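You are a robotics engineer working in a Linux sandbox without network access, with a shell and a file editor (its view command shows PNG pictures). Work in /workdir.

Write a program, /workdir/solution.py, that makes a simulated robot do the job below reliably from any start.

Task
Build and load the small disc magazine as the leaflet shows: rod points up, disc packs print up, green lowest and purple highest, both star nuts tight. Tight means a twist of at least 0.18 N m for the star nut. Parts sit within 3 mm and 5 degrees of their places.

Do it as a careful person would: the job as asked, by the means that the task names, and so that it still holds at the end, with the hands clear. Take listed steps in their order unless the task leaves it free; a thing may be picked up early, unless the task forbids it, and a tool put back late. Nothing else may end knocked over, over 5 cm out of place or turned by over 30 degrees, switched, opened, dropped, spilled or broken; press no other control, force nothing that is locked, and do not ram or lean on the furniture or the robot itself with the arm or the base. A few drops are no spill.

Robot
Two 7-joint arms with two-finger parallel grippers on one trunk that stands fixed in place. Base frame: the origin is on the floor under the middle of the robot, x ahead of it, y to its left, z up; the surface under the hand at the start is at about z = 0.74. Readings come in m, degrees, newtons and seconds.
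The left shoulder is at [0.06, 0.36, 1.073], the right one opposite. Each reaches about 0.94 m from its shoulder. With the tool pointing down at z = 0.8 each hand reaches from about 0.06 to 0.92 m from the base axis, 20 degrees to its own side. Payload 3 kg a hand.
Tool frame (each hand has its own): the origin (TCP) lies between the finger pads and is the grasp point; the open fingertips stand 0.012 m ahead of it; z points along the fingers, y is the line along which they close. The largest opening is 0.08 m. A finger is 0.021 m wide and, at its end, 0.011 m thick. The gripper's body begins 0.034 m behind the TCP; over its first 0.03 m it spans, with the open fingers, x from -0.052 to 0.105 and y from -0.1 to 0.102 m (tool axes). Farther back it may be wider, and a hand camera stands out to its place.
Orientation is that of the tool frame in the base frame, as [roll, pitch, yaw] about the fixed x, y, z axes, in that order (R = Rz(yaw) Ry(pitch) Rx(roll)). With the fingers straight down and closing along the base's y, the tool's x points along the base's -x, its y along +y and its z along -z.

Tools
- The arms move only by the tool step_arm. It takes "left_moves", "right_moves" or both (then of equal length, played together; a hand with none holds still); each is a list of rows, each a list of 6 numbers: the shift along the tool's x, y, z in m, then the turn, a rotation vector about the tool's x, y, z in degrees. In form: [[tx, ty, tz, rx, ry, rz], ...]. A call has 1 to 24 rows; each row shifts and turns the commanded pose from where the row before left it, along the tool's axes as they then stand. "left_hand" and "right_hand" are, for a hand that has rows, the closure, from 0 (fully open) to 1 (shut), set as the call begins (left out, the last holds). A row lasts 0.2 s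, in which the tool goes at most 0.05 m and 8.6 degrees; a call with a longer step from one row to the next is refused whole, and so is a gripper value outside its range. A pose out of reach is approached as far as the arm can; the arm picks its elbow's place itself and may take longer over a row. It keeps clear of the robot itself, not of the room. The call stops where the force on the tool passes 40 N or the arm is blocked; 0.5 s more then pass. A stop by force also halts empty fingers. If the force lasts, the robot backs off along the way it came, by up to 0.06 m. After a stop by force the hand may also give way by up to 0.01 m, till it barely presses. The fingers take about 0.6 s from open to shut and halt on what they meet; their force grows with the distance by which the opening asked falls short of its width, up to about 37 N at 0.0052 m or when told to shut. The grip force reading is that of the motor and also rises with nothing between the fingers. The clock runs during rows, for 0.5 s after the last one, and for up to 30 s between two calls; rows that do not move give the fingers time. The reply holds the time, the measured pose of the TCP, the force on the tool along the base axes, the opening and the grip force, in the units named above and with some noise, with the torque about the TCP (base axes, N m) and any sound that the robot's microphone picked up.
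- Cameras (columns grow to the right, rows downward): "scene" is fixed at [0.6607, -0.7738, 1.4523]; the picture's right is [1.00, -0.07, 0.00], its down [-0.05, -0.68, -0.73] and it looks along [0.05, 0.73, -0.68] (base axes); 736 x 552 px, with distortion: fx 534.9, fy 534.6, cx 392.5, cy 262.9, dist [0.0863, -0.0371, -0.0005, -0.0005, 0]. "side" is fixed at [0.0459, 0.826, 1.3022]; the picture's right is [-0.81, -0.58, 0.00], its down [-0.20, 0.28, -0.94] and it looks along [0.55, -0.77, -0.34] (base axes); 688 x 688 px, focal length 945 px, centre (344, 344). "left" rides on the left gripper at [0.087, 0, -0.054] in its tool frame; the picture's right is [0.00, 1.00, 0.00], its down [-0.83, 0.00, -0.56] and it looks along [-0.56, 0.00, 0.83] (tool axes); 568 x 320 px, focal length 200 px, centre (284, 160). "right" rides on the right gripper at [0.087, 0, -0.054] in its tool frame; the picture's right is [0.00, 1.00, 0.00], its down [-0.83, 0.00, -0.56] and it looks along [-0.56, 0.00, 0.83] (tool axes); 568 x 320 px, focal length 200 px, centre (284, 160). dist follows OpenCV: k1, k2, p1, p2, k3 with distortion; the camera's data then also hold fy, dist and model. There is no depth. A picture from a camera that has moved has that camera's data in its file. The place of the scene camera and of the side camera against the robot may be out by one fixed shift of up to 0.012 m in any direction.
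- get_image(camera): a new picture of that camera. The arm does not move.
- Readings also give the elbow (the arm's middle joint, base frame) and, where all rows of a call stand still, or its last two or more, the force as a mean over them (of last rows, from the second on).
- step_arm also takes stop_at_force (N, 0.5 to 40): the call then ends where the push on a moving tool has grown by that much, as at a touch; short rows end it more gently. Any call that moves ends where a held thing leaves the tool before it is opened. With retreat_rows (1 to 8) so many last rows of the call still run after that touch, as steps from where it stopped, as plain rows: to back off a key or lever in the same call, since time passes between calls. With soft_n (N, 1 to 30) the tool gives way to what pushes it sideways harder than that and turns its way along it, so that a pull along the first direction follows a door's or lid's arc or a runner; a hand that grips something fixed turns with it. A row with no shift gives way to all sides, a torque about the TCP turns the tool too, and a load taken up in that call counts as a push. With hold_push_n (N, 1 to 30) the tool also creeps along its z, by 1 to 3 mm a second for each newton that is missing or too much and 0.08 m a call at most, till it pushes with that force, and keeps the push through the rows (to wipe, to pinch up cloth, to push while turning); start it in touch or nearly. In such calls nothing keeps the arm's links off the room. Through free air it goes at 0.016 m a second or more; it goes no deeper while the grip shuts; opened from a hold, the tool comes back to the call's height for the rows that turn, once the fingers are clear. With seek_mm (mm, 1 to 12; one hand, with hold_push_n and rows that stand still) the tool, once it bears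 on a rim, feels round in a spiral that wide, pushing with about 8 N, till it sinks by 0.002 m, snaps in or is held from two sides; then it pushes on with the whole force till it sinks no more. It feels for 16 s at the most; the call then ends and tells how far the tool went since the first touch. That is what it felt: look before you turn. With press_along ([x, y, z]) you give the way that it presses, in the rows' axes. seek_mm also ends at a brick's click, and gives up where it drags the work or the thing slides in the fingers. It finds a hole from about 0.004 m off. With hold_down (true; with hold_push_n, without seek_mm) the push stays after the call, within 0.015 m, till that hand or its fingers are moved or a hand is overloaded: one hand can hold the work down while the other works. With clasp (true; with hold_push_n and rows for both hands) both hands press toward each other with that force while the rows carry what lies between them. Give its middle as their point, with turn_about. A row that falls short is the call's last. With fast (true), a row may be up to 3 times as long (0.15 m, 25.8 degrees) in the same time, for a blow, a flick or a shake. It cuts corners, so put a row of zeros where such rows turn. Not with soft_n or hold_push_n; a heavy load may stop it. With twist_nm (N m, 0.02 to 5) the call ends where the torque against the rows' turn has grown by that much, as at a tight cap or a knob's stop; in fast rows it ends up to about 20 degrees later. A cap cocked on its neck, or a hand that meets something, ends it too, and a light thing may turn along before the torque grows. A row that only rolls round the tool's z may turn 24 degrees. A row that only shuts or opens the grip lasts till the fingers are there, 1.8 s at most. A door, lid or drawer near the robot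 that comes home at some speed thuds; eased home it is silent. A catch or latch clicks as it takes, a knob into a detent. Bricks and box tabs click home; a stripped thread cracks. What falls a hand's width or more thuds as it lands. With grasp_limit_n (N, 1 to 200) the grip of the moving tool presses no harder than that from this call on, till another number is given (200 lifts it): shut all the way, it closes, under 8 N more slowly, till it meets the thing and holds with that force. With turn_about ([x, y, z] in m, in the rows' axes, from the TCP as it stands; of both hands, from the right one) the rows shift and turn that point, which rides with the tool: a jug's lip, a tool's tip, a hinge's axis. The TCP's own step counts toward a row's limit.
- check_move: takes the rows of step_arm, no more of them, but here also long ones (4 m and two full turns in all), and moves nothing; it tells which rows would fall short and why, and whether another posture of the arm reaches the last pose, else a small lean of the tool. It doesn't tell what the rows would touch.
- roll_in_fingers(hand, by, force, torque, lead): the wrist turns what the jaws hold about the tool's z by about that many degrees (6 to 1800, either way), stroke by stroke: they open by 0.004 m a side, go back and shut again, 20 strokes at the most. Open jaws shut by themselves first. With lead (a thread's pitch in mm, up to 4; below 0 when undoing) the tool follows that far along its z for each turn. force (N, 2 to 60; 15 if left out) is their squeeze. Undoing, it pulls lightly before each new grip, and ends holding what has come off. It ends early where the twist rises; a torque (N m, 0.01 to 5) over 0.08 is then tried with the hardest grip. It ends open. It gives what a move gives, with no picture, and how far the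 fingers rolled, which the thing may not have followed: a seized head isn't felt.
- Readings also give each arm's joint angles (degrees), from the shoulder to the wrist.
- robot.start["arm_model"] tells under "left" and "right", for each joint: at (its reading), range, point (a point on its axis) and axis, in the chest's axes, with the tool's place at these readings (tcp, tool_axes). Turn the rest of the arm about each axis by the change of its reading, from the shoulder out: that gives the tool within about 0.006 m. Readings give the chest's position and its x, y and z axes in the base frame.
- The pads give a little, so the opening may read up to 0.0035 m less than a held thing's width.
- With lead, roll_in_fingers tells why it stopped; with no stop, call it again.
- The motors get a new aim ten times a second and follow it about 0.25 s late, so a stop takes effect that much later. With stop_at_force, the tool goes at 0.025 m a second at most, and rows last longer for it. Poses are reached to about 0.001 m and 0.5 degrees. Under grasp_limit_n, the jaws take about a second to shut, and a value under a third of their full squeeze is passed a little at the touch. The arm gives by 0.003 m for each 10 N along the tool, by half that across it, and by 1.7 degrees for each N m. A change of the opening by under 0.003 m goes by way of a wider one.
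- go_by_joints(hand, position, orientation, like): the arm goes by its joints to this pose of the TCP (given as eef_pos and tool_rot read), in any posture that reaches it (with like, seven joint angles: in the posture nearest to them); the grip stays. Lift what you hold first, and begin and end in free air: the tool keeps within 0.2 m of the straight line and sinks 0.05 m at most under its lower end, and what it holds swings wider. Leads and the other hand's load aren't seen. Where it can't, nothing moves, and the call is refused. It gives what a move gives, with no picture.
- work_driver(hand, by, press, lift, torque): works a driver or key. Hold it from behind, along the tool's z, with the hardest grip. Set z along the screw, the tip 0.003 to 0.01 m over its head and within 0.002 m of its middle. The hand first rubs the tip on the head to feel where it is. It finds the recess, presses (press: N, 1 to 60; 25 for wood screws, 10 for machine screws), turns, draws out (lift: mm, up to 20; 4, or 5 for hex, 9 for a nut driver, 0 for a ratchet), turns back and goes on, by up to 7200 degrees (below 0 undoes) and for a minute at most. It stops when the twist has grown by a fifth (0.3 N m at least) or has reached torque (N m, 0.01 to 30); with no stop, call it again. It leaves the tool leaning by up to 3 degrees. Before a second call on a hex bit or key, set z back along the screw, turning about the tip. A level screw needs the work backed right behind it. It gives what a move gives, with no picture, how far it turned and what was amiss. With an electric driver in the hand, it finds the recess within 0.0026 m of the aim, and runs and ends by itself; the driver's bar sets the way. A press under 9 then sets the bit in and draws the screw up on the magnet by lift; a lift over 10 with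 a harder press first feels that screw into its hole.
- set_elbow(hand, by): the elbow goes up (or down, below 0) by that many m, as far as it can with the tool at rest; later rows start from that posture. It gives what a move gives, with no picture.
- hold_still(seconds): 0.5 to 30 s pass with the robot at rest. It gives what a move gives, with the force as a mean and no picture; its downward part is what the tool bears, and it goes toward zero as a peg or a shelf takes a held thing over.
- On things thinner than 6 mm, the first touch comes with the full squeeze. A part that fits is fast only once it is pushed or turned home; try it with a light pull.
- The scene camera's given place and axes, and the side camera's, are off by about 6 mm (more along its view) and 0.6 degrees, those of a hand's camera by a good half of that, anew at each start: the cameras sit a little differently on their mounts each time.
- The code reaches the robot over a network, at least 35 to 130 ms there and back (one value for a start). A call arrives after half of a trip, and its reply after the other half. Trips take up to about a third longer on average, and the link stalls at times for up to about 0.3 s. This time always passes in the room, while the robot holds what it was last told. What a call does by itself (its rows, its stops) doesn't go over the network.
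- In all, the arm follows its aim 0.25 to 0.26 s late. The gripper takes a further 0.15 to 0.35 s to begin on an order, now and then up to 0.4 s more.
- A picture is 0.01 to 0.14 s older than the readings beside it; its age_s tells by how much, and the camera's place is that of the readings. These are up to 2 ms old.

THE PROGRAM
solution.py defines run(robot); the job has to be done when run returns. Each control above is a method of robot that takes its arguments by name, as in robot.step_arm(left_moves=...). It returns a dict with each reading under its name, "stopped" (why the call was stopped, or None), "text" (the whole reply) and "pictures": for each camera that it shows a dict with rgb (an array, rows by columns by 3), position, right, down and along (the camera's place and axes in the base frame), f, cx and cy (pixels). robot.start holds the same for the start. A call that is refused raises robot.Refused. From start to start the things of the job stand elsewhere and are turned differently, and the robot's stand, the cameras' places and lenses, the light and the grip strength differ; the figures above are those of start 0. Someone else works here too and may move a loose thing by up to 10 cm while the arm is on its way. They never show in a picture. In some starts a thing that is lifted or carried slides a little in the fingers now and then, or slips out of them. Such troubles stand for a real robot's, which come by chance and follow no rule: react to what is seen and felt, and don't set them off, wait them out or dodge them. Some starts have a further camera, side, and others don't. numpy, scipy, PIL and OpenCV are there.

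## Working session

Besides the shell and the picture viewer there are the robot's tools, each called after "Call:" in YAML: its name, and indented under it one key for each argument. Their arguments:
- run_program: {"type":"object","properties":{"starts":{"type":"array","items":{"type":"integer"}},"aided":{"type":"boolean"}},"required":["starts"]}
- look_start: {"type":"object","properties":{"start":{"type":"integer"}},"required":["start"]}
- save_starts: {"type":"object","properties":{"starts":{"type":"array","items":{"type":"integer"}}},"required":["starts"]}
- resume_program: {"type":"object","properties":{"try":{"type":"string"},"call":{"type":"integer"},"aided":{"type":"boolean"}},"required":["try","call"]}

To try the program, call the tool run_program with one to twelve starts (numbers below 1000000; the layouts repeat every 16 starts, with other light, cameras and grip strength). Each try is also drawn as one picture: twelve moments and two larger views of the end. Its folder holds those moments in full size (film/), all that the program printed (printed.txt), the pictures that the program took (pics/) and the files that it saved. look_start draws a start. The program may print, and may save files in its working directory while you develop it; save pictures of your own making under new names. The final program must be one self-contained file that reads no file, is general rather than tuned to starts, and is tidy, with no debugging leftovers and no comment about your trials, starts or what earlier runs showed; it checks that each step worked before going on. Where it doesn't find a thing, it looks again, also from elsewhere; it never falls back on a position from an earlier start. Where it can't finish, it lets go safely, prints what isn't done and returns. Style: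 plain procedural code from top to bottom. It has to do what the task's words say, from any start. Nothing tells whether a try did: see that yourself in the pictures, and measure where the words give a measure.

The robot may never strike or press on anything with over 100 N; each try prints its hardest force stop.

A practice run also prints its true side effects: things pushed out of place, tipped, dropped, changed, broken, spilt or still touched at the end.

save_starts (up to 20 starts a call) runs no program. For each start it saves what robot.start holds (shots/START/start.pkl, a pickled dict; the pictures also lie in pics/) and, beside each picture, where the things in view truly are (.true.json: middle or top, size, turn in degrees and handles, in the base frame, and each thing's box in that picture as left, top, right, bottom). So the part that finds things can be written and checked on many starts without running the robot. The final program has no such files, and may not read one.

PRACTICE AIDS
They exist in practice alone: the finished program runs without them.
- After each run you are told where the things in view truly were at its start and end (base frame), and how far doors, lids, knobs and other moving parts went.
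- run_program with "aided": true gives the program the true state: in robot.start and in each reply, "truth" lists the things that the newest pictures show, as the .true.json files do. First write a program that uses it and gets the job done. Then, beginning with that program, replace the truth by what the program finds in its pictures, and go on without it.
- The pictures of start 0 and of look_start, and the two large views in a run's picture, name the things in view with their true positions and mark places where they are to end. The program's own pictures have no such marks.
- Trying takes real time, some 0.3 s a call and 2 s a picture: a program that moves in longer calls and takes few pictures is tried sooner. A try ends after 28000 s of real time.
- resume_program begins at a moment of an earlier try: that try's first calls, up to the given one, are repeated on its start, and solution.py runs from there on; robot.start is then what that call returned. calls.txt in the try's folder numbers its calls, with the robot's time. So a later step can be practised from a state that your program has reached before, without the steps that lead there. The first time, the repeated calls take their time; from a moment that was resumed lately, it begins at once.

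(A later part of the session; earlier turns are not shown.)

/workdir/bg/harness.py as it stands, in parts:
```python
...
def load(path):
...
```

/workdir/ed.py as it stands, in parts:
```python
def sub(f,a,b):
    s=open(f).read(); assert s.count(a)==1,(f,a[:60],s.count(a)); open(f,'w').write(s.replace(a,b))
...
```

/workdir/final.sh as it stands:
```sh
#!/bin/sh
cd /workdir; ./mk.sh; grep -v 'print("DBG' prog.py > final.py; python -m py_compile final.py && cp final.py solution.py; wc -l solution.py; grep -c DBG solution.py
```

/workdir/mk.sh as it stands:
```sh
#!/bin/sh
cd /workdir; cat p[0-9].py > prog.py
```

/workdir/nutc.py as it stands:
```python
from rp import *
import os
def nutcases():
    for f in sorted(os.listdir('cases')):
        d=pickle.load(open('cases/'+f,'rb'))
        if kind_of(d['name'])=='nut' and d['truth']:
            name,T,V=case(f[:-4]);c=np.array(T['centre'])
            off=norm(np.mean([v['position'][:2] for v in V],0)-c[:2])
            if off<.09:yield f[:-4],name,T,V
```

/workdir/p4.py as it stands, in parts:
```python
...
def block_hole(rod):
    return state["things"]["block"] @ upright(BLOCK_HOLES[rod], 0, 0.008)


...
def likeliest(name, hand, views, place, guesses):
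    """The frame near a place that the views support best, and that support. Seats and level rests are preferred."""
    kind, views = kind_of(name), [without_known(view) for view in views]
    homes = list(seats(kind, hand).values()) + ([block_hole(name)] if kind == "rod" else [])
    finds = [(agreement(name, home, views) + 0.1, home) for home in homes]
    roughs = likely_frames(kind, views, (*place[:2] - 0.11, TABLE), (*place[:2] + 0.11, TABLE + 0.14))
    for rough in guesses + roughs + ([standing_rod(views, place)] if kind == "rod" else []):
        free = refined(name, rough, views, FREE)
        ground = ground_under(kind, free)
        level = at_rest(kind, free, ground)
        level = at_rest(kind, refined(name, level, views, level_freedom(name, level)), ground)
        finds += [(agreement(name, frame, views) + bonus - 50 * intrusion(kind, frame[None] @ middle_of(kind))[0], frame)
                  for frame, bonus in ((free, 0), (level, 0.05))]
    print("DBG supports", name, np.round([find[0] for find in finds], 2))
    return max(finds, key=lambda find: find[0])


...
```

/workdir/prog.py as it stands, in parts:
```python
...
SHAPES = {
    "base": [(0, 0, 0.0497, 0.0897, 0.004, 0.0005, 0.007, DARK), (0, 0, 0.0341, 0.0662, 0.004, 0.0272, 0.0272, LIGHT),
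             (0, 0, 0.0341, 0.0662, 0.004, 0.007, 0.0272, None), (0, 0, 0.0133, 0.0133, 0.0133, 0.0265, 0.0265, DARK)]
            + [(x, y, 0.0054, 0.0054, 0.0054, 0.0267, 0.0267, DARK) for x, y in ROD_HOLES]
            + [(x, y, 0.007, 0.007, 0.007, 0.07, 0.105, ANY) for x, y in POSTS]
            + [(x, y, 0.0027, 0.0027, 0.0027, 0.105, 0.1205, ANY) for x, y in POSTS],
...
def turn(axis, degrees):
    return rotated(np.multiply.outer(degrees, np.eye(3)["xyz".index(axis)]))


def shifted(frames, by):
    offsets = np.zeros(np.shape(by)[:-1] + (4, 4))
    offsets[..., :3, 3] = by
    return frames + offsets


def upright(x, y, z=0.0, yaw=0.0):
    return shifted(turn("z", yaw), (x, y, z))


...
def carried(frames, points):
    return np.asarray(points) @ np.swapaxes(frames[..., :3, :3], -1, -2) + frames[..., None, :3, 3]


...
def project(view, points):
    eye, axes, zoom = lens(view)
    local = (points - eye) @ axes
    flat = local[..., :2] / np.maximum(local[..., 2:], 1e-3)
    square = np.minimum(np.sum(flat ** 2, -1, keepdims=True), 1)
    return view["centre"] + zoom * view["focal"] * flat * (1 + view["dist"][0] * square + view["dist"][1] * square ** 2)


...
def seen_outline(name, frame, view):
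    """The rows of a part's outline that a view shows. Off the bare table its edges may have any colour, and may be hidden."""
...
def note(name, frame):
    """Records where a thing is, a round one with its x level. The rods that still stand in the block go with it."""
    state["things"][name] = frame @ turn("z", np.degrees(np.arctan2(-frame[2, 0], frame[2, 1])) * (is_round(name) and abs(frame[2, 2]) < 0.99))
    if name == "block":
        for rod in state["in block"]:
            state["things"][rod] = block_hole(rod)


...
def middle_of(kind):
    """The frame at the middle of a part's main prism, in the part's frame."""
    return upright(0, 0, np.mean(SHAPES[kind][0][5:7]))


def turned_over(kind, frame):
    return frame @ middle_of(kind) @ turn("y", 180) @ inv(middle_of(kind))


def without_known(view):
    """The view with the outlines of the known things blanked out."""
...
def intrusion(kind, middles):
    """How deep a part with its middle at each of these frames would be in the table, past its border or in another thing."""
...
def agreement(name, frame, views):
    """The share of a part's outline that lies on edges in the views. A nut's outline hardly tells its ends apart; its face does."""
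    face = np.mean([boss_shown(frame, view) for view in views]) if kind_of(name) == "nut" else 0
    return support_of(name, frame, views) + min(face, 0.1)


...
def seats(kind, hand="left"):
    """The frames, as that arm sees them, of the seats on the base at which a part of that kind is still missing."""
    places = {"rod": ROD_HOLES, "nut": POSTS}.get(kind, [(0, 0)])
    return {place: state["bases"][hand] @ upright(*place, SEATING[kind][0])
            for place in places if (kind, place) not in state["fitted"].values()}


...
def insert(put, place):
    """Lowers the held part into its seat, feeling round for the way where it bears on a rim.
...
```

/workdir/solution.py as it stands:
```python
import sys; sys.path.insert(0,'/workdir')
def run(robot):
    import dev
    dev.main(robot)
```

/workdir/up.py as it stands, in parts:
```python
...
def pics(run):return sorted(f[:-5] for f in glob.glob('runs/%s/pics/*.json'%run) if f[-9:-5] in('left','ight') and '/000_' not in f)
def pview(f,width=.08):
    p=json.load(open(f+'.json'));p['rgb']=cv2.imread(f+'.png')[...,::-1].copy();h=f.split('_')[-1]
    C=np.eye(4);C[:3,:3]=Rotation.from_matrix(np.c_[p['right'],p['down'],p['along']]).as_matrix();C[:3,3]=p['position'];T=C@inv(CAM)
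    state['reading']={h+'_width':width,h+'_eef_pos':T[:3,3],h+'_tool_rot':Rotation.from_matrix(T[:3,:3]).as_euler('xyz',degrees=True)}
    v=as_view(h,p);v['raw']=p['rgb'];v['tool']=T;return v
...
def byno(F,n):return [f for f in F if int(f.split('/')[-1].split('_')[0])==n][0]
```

```bash
cd /workdir; cat p6.py
```

```text
# ---------------------------------------------------------------- taking a part and putting it down

def grasp(hand, name, frame, width):
    """Shuts the fingers on a part that is at that frame, and checks by their opening that they hold it."""
    held = squared(inv(tool_of(hand)) @ frame)
    set_jaws(hand, 0)
    print("DBG grip", name, hand, reading(hand, "width"), (held[:3, 3] * 1000).round(1), reading(hand, "contact_force"))
    if abs(reading(hand, "width") - width + 0.0012) > 0.0035:
        set_jaws(hand, width + 2 * GAP)
        raise Mishap("The fingers did not get hold of the %s." % name)
    state["things"].pop(name, None)
    state["in block"].discard(name)
    state["held"] = {"hand": hand, "name": name, "frame": held, "width": reading(hand, "width"), "opening": width + 2 * GAP}


def take(plan):
    """Measures the part from above and again from close by, and grips it as planned."""
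    name, hand, opening = plan["name"], plan["hand"], plan["opening"]
    print("DBG plan", name, hand, round(plan["ease"], 2), as_poses(hand, plan["take"]).round(3), as_poses(hand, plan["put"]).round(3), "handover" in plan, "t", state["reading"]["time"])
    planned = state["things"][name]
    grip = inv(planned) @ plan["take"]
    over = 0.035 * unit(UP - plan["take"][:3, 1] * plan["take"][2, 1])
    measure(name, look_from(hand, at_height(plan["take"], max(TRAVEL_HEIGHT, plan["take"][2, 3] + 0.05))))
    if norm((state["things"][name] - planned)[:2, 3]) > 0.004:
        raise Mishap("The %s lies a little off." % name)
    set_jaws(hand, opening)
    state["failed"].append(plan["take"])
    approach(hand, shifted(state["things"][name] @ grip, over), opening, obstacles([name]), 0)
    measure(name, look(hand))
    tool = state["things"][name] @ grip
    settle(hand, shifted(tool, over), tolerance=0.0008)
    if feel_to(hand, tool, 5) and norm((tool - tool_of(hand))[:3, 3]) > 0.003:
        raise Mishap("The fingers met something on their way to the %s." % name)
    settle(hand, tool, tolerance=0.0005)
    grasp(hand, name, state["things"][name], opening - 2 * GAP)
    state["failed"].pop()


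def hand_over(giver, taker, grip, width):
    """Passes the held part to the other hand."""
    held = state["held"]
    hand, other = held["hand"], OTHER[held["hand"]]
    park(other)
    tools = meeting_place(hand, {hand: giver, other: taker}, {hand: held["opening"], other: width + 2 * GAP})
    print("DBG meet", tools[hand][:3, 3].round(2))
    carry(tools[hand])
    settle(hand, at_height(tools[hand], tool_of(hand)[2, 3]), tolerance=0.001)
    part = tool_of(hand) @ held["frame"]
    tool = min(part @ turn("z", np.array([-90, 90])) @ grip, key=lambda tool: norm(tool - tools[other]))
    move(other, at_height(tool @ upright(0, 0, -0.12), 1.02), rest=0, **{other + "_hand": 1 - (width + 2 * GAP) / OPEN})
    move(other, tool @ upright(0, 0, -0.12), 0.025)
    try:
        move(other, tool @ upright(0, 0, -0.04), 0.015)
        settle(other, tool @ upright(0, 0, -0.04), tolerance=0.0008)
        if feel_to(other, tool, 5):
            raise Mishap("The hands did not meet as planned.")
        settle(other, tool, tolerance=0.0005)
        grasp(other, held["name"], part, width)
        set_jaws(hand, held["opening"])
        other = hand
    finally:
        move(other, tool_of(other) @ upright(0, 0, -0.12), 0.01)
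    park(hand)


def fetch(plan):
    take(plan)
    if "handover" in plan:
        hand_over(*plan["handover"])
    carry(plan["put"])


def let_go(frame):
    held, state["held"] = state["held"], None
    note(held["name"], frame)
    set_jaws(held["hand"], held["opening"])
    rise(held["hand"])


def put_down():
    """Lowers the held part till the table bears it, and lets go."""
    held = state["held"]
    hand, kind = held["hand"], kind_of(held["name"])
    drop = carried(tool_of(hand) @ held["frame"], skin(kind))[:, 2].min() - TABLE
    feel_to(hand, shifted(tool_of(hand), -(drop + 0.025) * UP), 3, 0.003)
    let_go(at_rest(kind, tool_of(hand) @ held["frame"]))
    if not is_upright(state["things"][held["name"]]):
        state["missing"][held["name"]] = state["things"].pop(held["name"])


def put_aside():
    """Sets the held part down on a free place of the table, upright if the grip allows."""
    held = state["held"]
    park(OTHER[held["hand"]])
    for lift, pitch in itertools.product((0, 0.008, 0.02), (0, 90, -90, 180)):
        goals = shifted(lying_goals(held["name"], turn("x", pitch)), lift * UP)
        put = len(goals) and easiest(held["hand"], goals @ inv(held["frame"]), held["opening"], obstacles(), 0.001)
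        if put:
            carry(put[1])
            break
    put_down()


def drag(plan):
    """Sets a fingertip on a part, or behind it, and moves it over the table."""
    name, hand, tool = plan["name"], plan["hand"], plan["take"]
    print("DBG drag", name, hand, as_poses(hand, tool).round(3), plan["pull"].round(3), plan["opening"], plan["on top"])
    measure(name, look_from(hand, at_height(tool, TRAVEL_HEIGHT)))
    set_jaws(hand, plan["opening"])
    state["failed"].append(tool)
    approach(hand, tool, plan["opening"], obstacles([name]), 0.03)
    settle(hand, shifted(tool, 0.03 * UP), tolerance=0.001)
    if feel_to(hand, shifted(tool, -0.005 * plan["on top"] * UP), 2.5, 0.003) != plan["on top"]:
        give_up_place(name)
    state["dragged"].append((name, (state["things"][name] @ middle_of(kind_of(name)))[:3, 3]))
    state["missing"][name] = shifted(state["things"].pop(name), plan["pull"])
    if plan["on top"]:
        feel_to(hand, shifted(tool_of(hand), -0.0015 * UP), 8)
    print("DBG pressing", reading(hand, "contact_force"), (tool_of(hand) - tool)[:3, 3].round(4))
    follow(hand, line(hand, shifted(tool_of(hand), plan["pull"])), 0.003, stop_at_force=8)
    print("DBG dragged", reading(hand, "contact_force"), (tool_of(hand) - tool)[:3, 3].round(4), state["reading"]["stopped"])


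def shift(plan):
    if "pull" in plan:
        return drag(plan)
    fetch(plan)
    put_down()
    state["shifted"].add(plan["name"])


# ---------------------------------------------------------------- fitting the parts

LEAST_TWIST, FIRM_TWIST = 0.22, 0.35


def insert(put, place):
    """Lowers the held part into its seat, feeling round for the way where it bears on a rim.
    A pack has play between the rods, so it is centred just over its seat and not pressed down."""
    held = state["held"]
    hand, kind, frame = held["hand"], kind_of(held["name"]), held["frame"]
    seated, loose, guided, entry = SEATING[kind]
    seat = seats(kind, hand)[place]
    yaw = heading(put @ frame) - heading(seat)
    tool = seat @ turn("z", yaw if is_round(kind) else 180 * round(yaw / 180)) @ inv(frame)
    prisms, lowest = obstacles(), 0.002 if kind in PACKS else -0.02
    while room(hand, shifted(tool, lowest * UP), held["opening"], prisms) < 0.0005 and lowest < loose - seated + 0.001:
        lowest += 0.001
    move(hand, at_height(tool, tool_of(hand)[2, 3]), 0.02)
    across = tool[:3, 1]
    for count in range(16):
        aside = np.sqrt(count) * (np.cross(across, UP) * np.cos(2.4 * count) * (0.0005 + 0.00003 * count) + across * np.sin(2.4 * count) * 0.0004)
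        for level in tool[2, 3] + np.array([entry - seated + 0.003, lowest]):
            settle(hand, at_height(shifted(tool, aside), tool_of(hand)[2, 3]), frame[:3, 3])
            if tool_of(hand)[2, 3] > level and feel_to(hand, at_height(tool_of(hand), level), 5, 0.003):
                break
        print("DBG lower", held["name"], count, (((tool_of(hand) @ frame) - seat)[:3, 3] * 1000).round(1), "lowest", round(lowest * 1000, 1), reading(hand, "contact_force"))
        if (tool_of(hand) @ frame)[2, 3] < TABLE + guided:
            if kind in PACKS:
                settle(hand, at_height(tool, tool_of(hand)[2, 3]), frame[:3, 3])
            return
        move(hand, shifted(tool_of(hand), 0.004 * UP), 0.01)
    state["failed"].append(put)
    raise Mishap("The %s does not go in." % held["name"])


def tighten(hand):
    """Turns a seated nut on with the hardest grip, till it resists well or slips in the fingers. Gives the twist reached."""
    opening, twists = reading(hand, "width"), [0, 0]
    if HANDS[hand] * (reading(hand, "joint angles")[6] - MID_WRIST) < 0:
        move(hand, tool_of(hand) @ turn("z", -60))
    set_jaws(hand, 0)
    while len(twists) < 22 and np.mean(twists[-3:]) < FIRM_TWIST:
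        twists.append(call("step_arm", **{hand + "_moves": [[0, 0, 0, 0, 0, 3]]})[hand + "_torque"][2])
    print("DBG twists", hand, twists[2:], reading(hand, "grasp_force"), reading(hand, "contact_force"))
    set_jaws(hand, opening)
    return np.convolve(twists, np.ones(3) / 3).max()


def screw_down(seat):
    """Rolls the held nut down its post, and tightens it."""
    held, state["held"] = state["held"], None
    state["missing"][held["name"]] = seat
    for _ in range(6):
        text = call("roll_in_fingers", hand=held["hand"], by=1800, force=15, torque=0.25, lead=1.0)["text"]
        print("DBG roll", [line for line in text.split("\n") if not line.startswith(("left", "right", "chest"))], round((tool_of(held["hand"]) @ held["frame"] - seat)[2, 3] * 1000, 1))
        if "rose to the torque" in text and tighten(held["hand"]) > LEAST_TWIST:
            note(held["name"], state["missing"].pop(held["name"]))
            return rise(held["hand"])
    raise Mishap("The %s does not get tight." % held["name"])


def install(plan):
    """Fits a part as planned, and checks in a picture that it sits in its place. A nut may be on its post already."""
    name, kind = plan["name"], kind_of(plan["name"])
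    posts = [place for place, seat in seats(kind).items() if kind == "nut" and norm((state["things"][name] - seat)[:3, 3] * (1, 1, 0.3)) < 0.003]
    place = (posts or list(seats(kind)))[0]
    if posts:
        take(plan)
    else:
        fetch(plan)
        insert(plan["put"], place)
    hand = state["held"]["hand"]
    seat = seats(kind, hand)[place]
    if kind == "nut":
        screw_down(seat)
    else:
        let_go(seat)
    support = matches(name, seat, look(hand), 2)[-1]
    print("DBG seated", name, round(support, 2))
    if support < 0.33:
        give_up_place(name)
    state["fitted"][name] = kind, place


def recover():
    """After a mishap: puts down what is held, lifts the hands and finds the parts that have gone astray."""
    if state["held"]:
        put_aside()
    for hand in HANDS:
        rise(hand)
    for name in list(state["missing"]):
        kind, frame = kind_of(name), search(name)
        del state["missing"][name]
        note(name, frame)
        if kind == "rod" and norm(frame - block_hole(name)) < 0.003:
            state["in block"].add(name)
        for place, seat in seats(kind).items() if kind not in ("block", "nut") else ():
            if is_upright(frame) and norm((frame - seat)[:3, 3]) < 0.003:
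                state["fitted"][name] = kind, place


def plan_ahead(last_chance):
    """A plan that shifts a part that the growing magazine would put out of reach, or None."""
    base = state["things"]["base"]
    built = {rod: base @ upright(*hole, SEATING["rod"][0]) for rod, hole in zip(BLOCK_HOLES, ROD_HOLES)}
    for name in (*PACKS, "ring", "nut 1", "nut 2"):
        if name not in state["fitted"] and name not in state["shifted"]:
            later = dict(built, ring=base @ upright(0, 0, SEATING["ring"][0])) if kind_of(name) == "nut" else built
            fitting = plan_with(later, plan_fit, name)
            if fitting is None or fitting["ease"] < 1.2:
                plan = plan_shift(name) or (fitting is None and (last_chance or kind_of(name) != "nut") and plan_drag(name))
                if plan:
                    return plan
    return None


def do_step(step):
    """Does the next thing that a step of the leaflet needs. True once the step is done."""
    recover()
    if len(state["fitted"]) > step:
        return True
    plan = step in (STEPS.index("rod"), STEPS.index("ring")) and plan_ahead(STEPS[step] == "ring")
    if plan:
        shift(plan)
        return False
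    names = [name for name in state["things"] if kind_of(name) == STEPS[step] and name not in state["fitted"]]
    names = [name for name in names if name not in state["in block"] and not stands_on_table(state["things"][name])] or names
    plans = list(filter(None, map(plan_fit, names)))
    if plans:
        install(max(plans, key=lambda plan: plan["ease"]))
        return True
    plan = plan_remedy(names)
    if plan is None:
        raise Stuck("There is no way to take the %s." % STEPS[step])
    shift(plan)
    return False


def persist(action, *arguments):
    """Repeats an action till it is done, beginning again after each mishap."""
    for _ in range(20):
        try:
            if action(*arguments):
                return
        except Mishap as mishap:
            print(mishap)
    raise Stuck("Too many tries went wrong.")


def clear_hands():
    if state["held"]:
        put_aside()
    for hand in HANDS:
        park(hand)
    return True


def run(robot):
    state.clear()
    state.update({"robot": robot, "reading": robot.start, "bases": {}, "fitted": {}, "missing": {}, "held": None,
                  "in block": set(BLOCK_HOLES), "shifted": set(), "failed": [], "dragged": []})
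    try:
        persist(find_everything)
        for step in range(len(STEPS)):
            persist(do_step, step)
        print("The magazine is built and loaded.")
    except (Stuck, robot.Refused) as problem:
        print(problem, "Not fitted: %s." % ", ".join(STEPS[len(state["fitted"]):]))
    try:
        persist(clear_hands)
    except (Stuck, robot.Refused) as problem:
        print(problem, "The hands could not be cleared.")
```

```bash
cd /workdir; cat y.py; cat up.py; ls runs | tail -20; cat x.py | head -40
```

```text
from up import *
tilt=lambda F:round(float(np.degrees(np.arccos(np.clip(F[2,2],-1,1)))))
F=pics('033_start187');state.update(pickle.load(open('/tmp/s187.pkl','rb')));state['robot']=types.SimpleNamespace(start=pickle.load(open('shots/0/start.pkl','rb')))
for nos,place in (((530,532,534,536,538,540),(.8,.045,.75)),((555,557,559,561,563,565),(.83,.09,.75)),((674,677,679,681,683,685),(.73,-.032,.86))):
    if place[2]>.8:note('ring',seats('ring')[0,0]);state['fitted']['ring']='ring',(0,0)
    V=[pview(byno(F,n)) for n in nos]
    s,Fr=likeliest('nut 1',V[0]['hand'],V,np.array(place),[]);print(round(s,2),tilt(Fr),carried(Fr,[(0,0,.009)])[0])
"""views and state rebuilt from the pictures of an unaided try"""
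from rp import *
import json,os
CAM=np.eye(4);CAM[:3,:3]=np.c_[[0,1,0],unit(np.array([-.83,0,-.56])),unit(np.array([-.56,0,.83]))];CAM[:3,3]=.087,0,-.054
def pics(run):return sorted(f[:-5] for f in glob.glob('runs/%s/pics/*.json'%run) if f[-9:-5] in('left','ight') and '/000_' not in f)
def pview(f,width=.08):
    p=json.load(open(f+'.json'));p['rgb']=cv2.imread(f+'.png')[...,::-1].copy();h=f.split('_')[-1]
    C=np.eye(4);C[:3,:3]=Rotation.from_matrix(np.c_[p['right'],p['down'],p['along']]).as_matrix();C[:3,3]=p['position'];T=C@inv(CAM)
    state['reading']={h+'_width':width,h+'_eef_pos':T[:3,3],h+'_tool_rot':Rotation.from_matrix(T[:3,:3]).as_euler('xyz',degrees=True)}
    v=as_view(h,p);v['raw']=p['rgb'];v['tool']=T;return v
def begin(run):
    F=pics(run);it=iter(F);state.clear()
    state.update({"robot":types.SimpleNamespace(start=pickle.load(open('shots/0/start.pkl','rb'))),"bases":{},"fitted":{},"missing":{},"held":None,"in block":set(BLOCK_HOLES),"shifted":set(),"failed":[],"dragged":[]})
    lf=prog.look_from;prog.look_from=lambda *a:pview(next(it));prog.print=lambda *a:None
    find_everything();prog.look_from=lf;del prog.print
    return F
def byno(F,n):return [f for f in F if int(f.split('/')[-1].split('_')[0])==n][0]
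032_start157
032_start162
033_start176
033_start177
033_start178
033_start179
033_start180
033_start181
033_start182
033_start183
033_start184
033_start185
033_start186
033_start187
034_start163
034_start164
034_start165
034_start166
034_start167
034_start168
from nutc import *
import sys
tilt=lambda F:round(float(np.degrees(np.arccos(np.clip(F[2,2],-1,1)))))
R=pickle.load(open('/tmp/roughs.pkl','rb'));prog.print=lambda *a:None
for tag,name,T,V in nutcases():
    prog.likely_frames=lambda *a:R[tag]
    s,F=likeliest(name,V[0]['hand'],V,np.array(T['centre']),[])
    print(tag,T['tilt'],'->',tilt(F),round(s,2),(1000*(carried(F,[(0,0,.009)])[0]-T['centre'])).round(1),flush=True)
```

```bash
cd /workdir; ls runs/033_start187; tail -40 runs/033_start187/printed.txt | cut -c1-250; cat > /tmp/y2.py <<'E'
import sys;sys.path.insert(0,'/workdir')
from up import *
tilt=lambda F:round(float(np.degrees(np.arccos(np.clip(F[2,2],-1,1)))))
F=pics('033_start187');state.update(pickle.load(open('/tmp/s187.pkl','rb')));state['robot']=types.SimpleNamespace(start=pickle.load(open('shots/0/start.pkl','rb')))
note('ring',seats('ring')[0,0]);state['fitted']['ring']='ring',(0,0)
V=[without_known(pview(byno(F,n))) for n in (674,677,679,681,683,685)]
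print([k for k in state['things']])
for pl,seat in seats('nut',V[0]['hand']).items():
    print(pl,seat[:3,3])
    for dz in np.arange(-.004,.012,.001):
        a=shifted(seat,dz*UP);b=turned_over('nut',a)
        print(round(dz,3),round(agreement('nut 1',a,V),2),round(agreement('nut 1',b,V),2),b[2,3].round(4),intrusion('nut',b[None]@middle_of('nut')))
E
python /tmp/y2.py
```

```text
calls.txt
film
film.png
pics
printed.txt
solution.py
The plate slipped out of the fingers.
The green slipped out of the fingers.
The nut 1 slipped out of the fingers.
The ring slipped out of the fingers.
The nut 1 does not get tight.
The nut 1 is not found. Not fitted: nut, nut.
['base', 'block', 'rod 3', 'rod 4', 'rod 2', 'rod 1', 'ring', 'green', 'red', 'purple', 'plate', 'cylinder', 'nut 2']
(0, -0.052) [ 0.73   -0.0329  0.855 ]
-0.004 0.25 0.48 0.8747 [0.0012]
-0.003 0.29 0.47 0.8757 [0.0002]
-0.002 0.34 0.44 0.8767 [0.]
-0.001 0.3 0.46 0.8777 [0.]
0.0 0.32 0.49 0.8787 [0.]
0.001 0.17 0.42 0.8797 [0.]
0.002 0.07 0.38 0.8807 [0.]
0.003 0.06 0.33 0.8817 [0.]
0.004 -0.09 0.36 0.8827 [0.]
0.005 -0.11 0.36 0.8837 [0.]
0.006 -0.09 0.32 0.8847 [0.]
0.007 -0.03 0.39 0.8857 [0.]
0.008 -0.07 0.38 0.8867 [0.]
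0.009 -0.1 0.31 0.8877 [0.]
0.01 -0.15 0.28 0.8887 [0.]
0.011 -0.15 0.29 0.8897 [0.]
(0, 0.052) [0.7301 0.0711 0.855 ]
-0.004 -0.25 0.11 0.8747 [0.0012]
-0.003 -0.23 0.13 0.8757 [0.0002]
-0.002 -0.2 0.13 0.8767 [0.]
-0.001 -0.15 0.12 0.8777 [0.]
0.0 -0.14 0.11 0.8787 [0.]
0.001 -0.16 0.12 0.8797 [0.]
0.002 -0.17 0.11 0.8807 [0.]
0.003 -0.16 0.12 0.8817 [0.]
0.004 -0.17 0.13 0.8827 [0.]
0.005 -0.09 0.13 0.8837 [0.]
0.006 -0.1 0.13 0.8847 [0.]
0.007 -0.08 0.14 0.8857 [0.]
0.008 -0.09 0.11 0.8867 [0.]
0.009 -0.09 0.1 0.8877 [0.]
0.01 -0.05 0.08 0.8887 [0.]
0.011 -0.04 0.07 0.8897 [0.]
```

```bash
cd /workdir; cat >> /tmp/y2.py <<'E'
tiles=[]
seat=seats('nut',V[0]['hand'])[0,-0.052]
for v in V:
    c=project(v,carried(seat,[(0,0,.01)]))[0]
    t=cv2.getRectSubPix(v['raw'],(90,90),(float(c[0]),float(c[1])));t=cv2.resize(t,None,fx=4,fy=4,interpolation=cv2.INTER_CUBIC)
    b=turned_over('nut',seat)
    rows=seen_outline('nut 1',b,v)
    for p in project(v,carried(b,rows[:,:3])):cv2.circle(t,tuple(np.int32((p-c+44.5+.5)*4)),1,(0,255,0),-1)
    tiles.append(t)
cv2.imwrite('v/inv.png',np.vstack([np.hstack(tiles[:3]),np.hstack(tiles[3:])])[...,::-1])
E
python /tmp/y2.py >/dev/null
```

```text
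(no output)
```

View /workdir/v/inv.png

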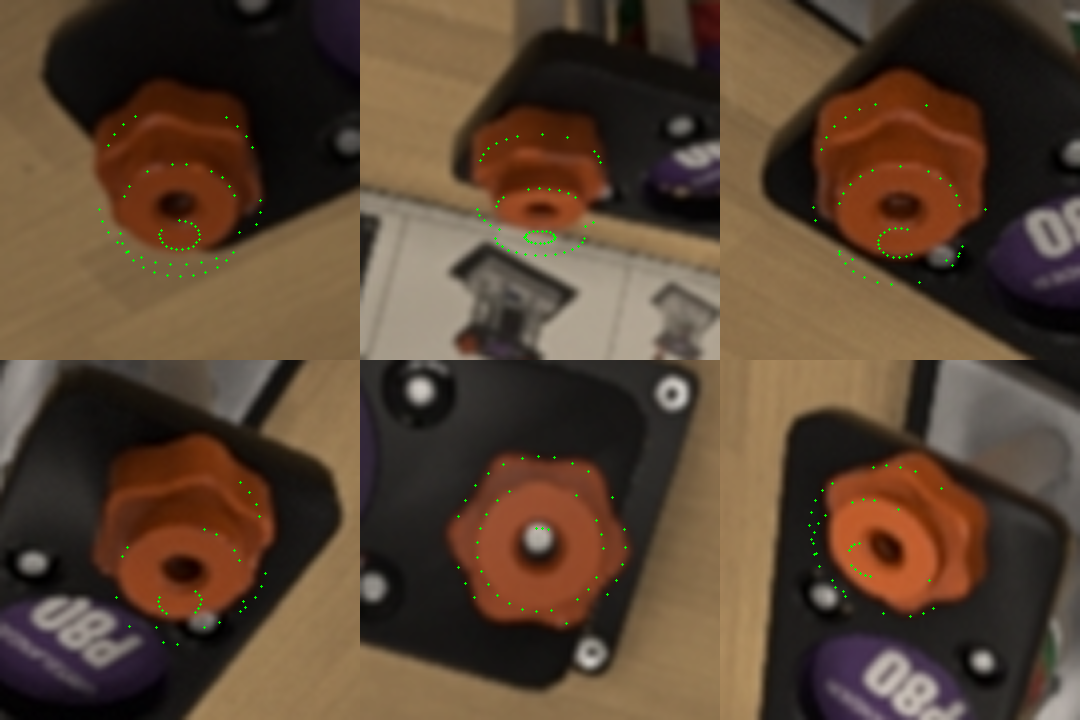

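```bash
cd /workdir; cat > /tmp/y3.py <<'E'
import sys;sys.path.insert(0,'/workdir')
from up import *
F=pics('033_start187');state.update(pickle.load(open('/tmp/s187.pkl','rb')));state['robot']=types.SimpleNamespace(start=pickle.load(open('shots/0/start.pkl','rb')))
note('ring',seats('ring')[0,0]);state['fitted']['ring']='ring',(0,0)
V=[without_known(pview(byno(F,n))) for n in (674,677,679,681,683,685)]
seat=seats('nut',V[0]['hand'])[0,-.052]
for h in (.016,.017,.0172,.0177,.018,.019):
    b=seat@upright(0,0,h)@turn('y',180);print(h,agreement('nut 1',b,V))
b=seat@upright(0,0,.0177)@turn('y',180)
note('nut 1',b)
import time
for p in (plan_fit,plan_shift):
    t=time.time();r=p('nut 1');print(p.__name__,r and {k:(v if not hasattr(v,'shape') else v[:3,3].round(3)) for k,v in r.items() if k!='handover'},r and 'handover' in r,time.time()-t)
E
python /tmp/y3.py
```

```text
0.016 0.5714973800245118
0.017 0.7597262214909274
0.0172 0.7643376540995801
0.0177 0.7205446166736489
0.018 0.69080862387314
0.019 0.5786558209258814
plan_fit None None 1.2159347534179688e-05Traceback (most recent call last):
  File "/tmp/y3.py", line 13, in <module>
    t=time.time();r=p('nut 1');print(p.__name__,r and {k:(v if not hasattr(v,'shape') else v[:3,3].round(3)) for k,v in r.items() if k!='handover'},r and 'handover' in r,time.time()-t)
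                                                                                           ~^^^^^^
IndexError: invalid index to scalar variable.
```

```bash
cd /workdir; cat > /tmp/e.py <<'E'
from ed import *
sub('p4.py','''    homes = list(seats(kind, hand).values()) + ([block_hole(name)] if kind == "rod" else [])
''','''    homes = list(seats(kind, hand).values()) + ([block_hole(name)] if kind == "rod" else [])
    homes += [home @ upright(0, 0, SHAPES["nut"][0][6]) @ turn("y", 180) for home in homes if kind == "nut"]
''')
E
cat ed.py; PYTHONPATH=. python /tmp/e.py && ./mk.sh && sed -i "s/not hasattr(v,'shape')/np.ndim(v)<2/" /tmp/y3.py && python /tmp/y3.py && python y.py
```

```text
def sub(f,a,b):
    s=open(f).read(); assert s.count(a)==1,(f,a[:60],s.count(a)); open(f,'w').write(s.replace(a,b))
def swap(f,start,end,new):
    s=open(f).read(); a=s.index(start); b=s.index(end,a+1) if end else len(s); open(f,'w').write(s[:a]+new+s[b:])
0.016 0.5714973800245118
0.017 0.7597262214909274
0.0172 0.7643376540995801
0.0177 0.7205446166736489
0.018 0.69080862387314
0.019 0.5786558209258814
plan_fit None None 1.0251998901367188e-05
plan_shift {'ease': np.float64(0.9874999940132729), 'name': 'nut 1', 'hand': 'left', 'opening': 0.038, 'take': array([ 0.73 , -0.033,  0.87 ]), 'put': array([ 0.795, -0.3  ,  0.76 ])} True 0.5436062812805176
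DBG ends nut 1 [np.float64(0.84), np.float64(0.65)]
DBG ends nut 1 [np.float64(0.83), np.float64(0.56)]
DBG ends nut 1 [np.float64(0.73), np.float64(0.29)]
DBG ends nut 1 [np.float64(0.84), np.float64(0.57)]
DBG ends nut 1 [np.float64(0.85), np.float64(0.61)]
DBG ends nut 1 [np.float64(0.84), np.float64(0.56)]
DBG ends nut 1 [np.float64(0.75), np.float64(0.28)]
DBG ends nut 1 [np.float64(0.85), np.float64(0.56)]
DBG supports nut 1 [-0.08 -0.12  0.29  0.29  0.84  0.88  0.57  0.87  0.85  0.87  0.59  0.9 ]
0.9 180 [0.8212 0.0333 0.7482]
DBG ends nut 1 [np.float64(0.88), np.float64(0.69)]
DBG ends nut 1 [np.float64(0.86), np.float64(0.64)]
DBG ends nut 1 [np.float64(0.85), np.float64(0.67)]
DBG ends nut 1 [np.float64(0.85), np.float64(0.66)]
DBG ends nut 1 [np.float64(0.57), np.float64(0.29)]
DBG ends nut 1 [np.float64(0.54), np.float64(0.45)]
DBG ends nut 1 [np.float64(0.78), np.float64(0.3)]
DBG ends nut 1 [np.float64(0.86), np.float64(0.65)]
DBG supports nut 1 [ 0.15 -0.17  0.16  0.27  0.88  0.88  0.85  0.86  0.36  0.59  0.78  0.87]
0.88 175 [0.8548 0.0786 0.7483]
DBG ends nut 1 [np.float64(0.56), np.float64(0.2)]
DBG ends nut 1 [np.float64(0.42), np.float64(0.35)]
DBG ends nut 1 [np.float64(0.54), np.float64(0.17)]
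DBG ends nut 1 [np.float64(0.52), np.float64(0.23)]
DBG ends nut 1 [np.float64(0.16), np.float64(0.51)]
DBG ends nut 1 [np.float64(0.59), np.float64(0.18)]
DBG ends nut 1 [np.float64(0.54), np.float64(0.17)]
DBG ends nut 1 [np.float64(0.43), np.float64(0.14)]
DBG supports nut 1 [ 0.42 -0.04  0.86  0.23  0.47  0.48  0.52  0.57  0.48  0.3   0.53  0.48]
0.86 180 [ 0.73   -0.0329  0.8632]
```

```bash
cd /workdir; ./final.sh; cp solution.py safe_v4.py; python - <<'E'
import ast,re,collections
s=open('solution.py').read();t=ast.parse(s)
names=collections.Counter(re.findall(r'[A-Za-z_]\w*',s))
for n in t.body:
    if isinstance(n,(ast.FunctionDef,ast.ClassDef)) and names[n.name]<2:print('unused',n.name)
    if isinstance(n,ast.Assign):
        for x in ast.walk(n.targets[0]):
            if isinstance(x,ast.Name) and names[x.id]<2:print('unused',x.id)
for f in ast.walk(t):
    if isinstance(f,ast.FunctionDef):
        st={x.id for x in ast.walk(f) if isinstance(x,ast.Name) and isinstance(x.ctx,ast.Store)}|{a.arg for a in f.args.args}
        ld={x.id for x in ast.walk(f) if isinstance(x,ast.Name) and isinstance(x.ctx,ast.Load)}
        if st-ld-{'_'}:print(f.name,st-ld-{'_'})
E
grep -n "open(\|truth\|pickle" solution.py
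```

```text
1796 solution.py
0
```

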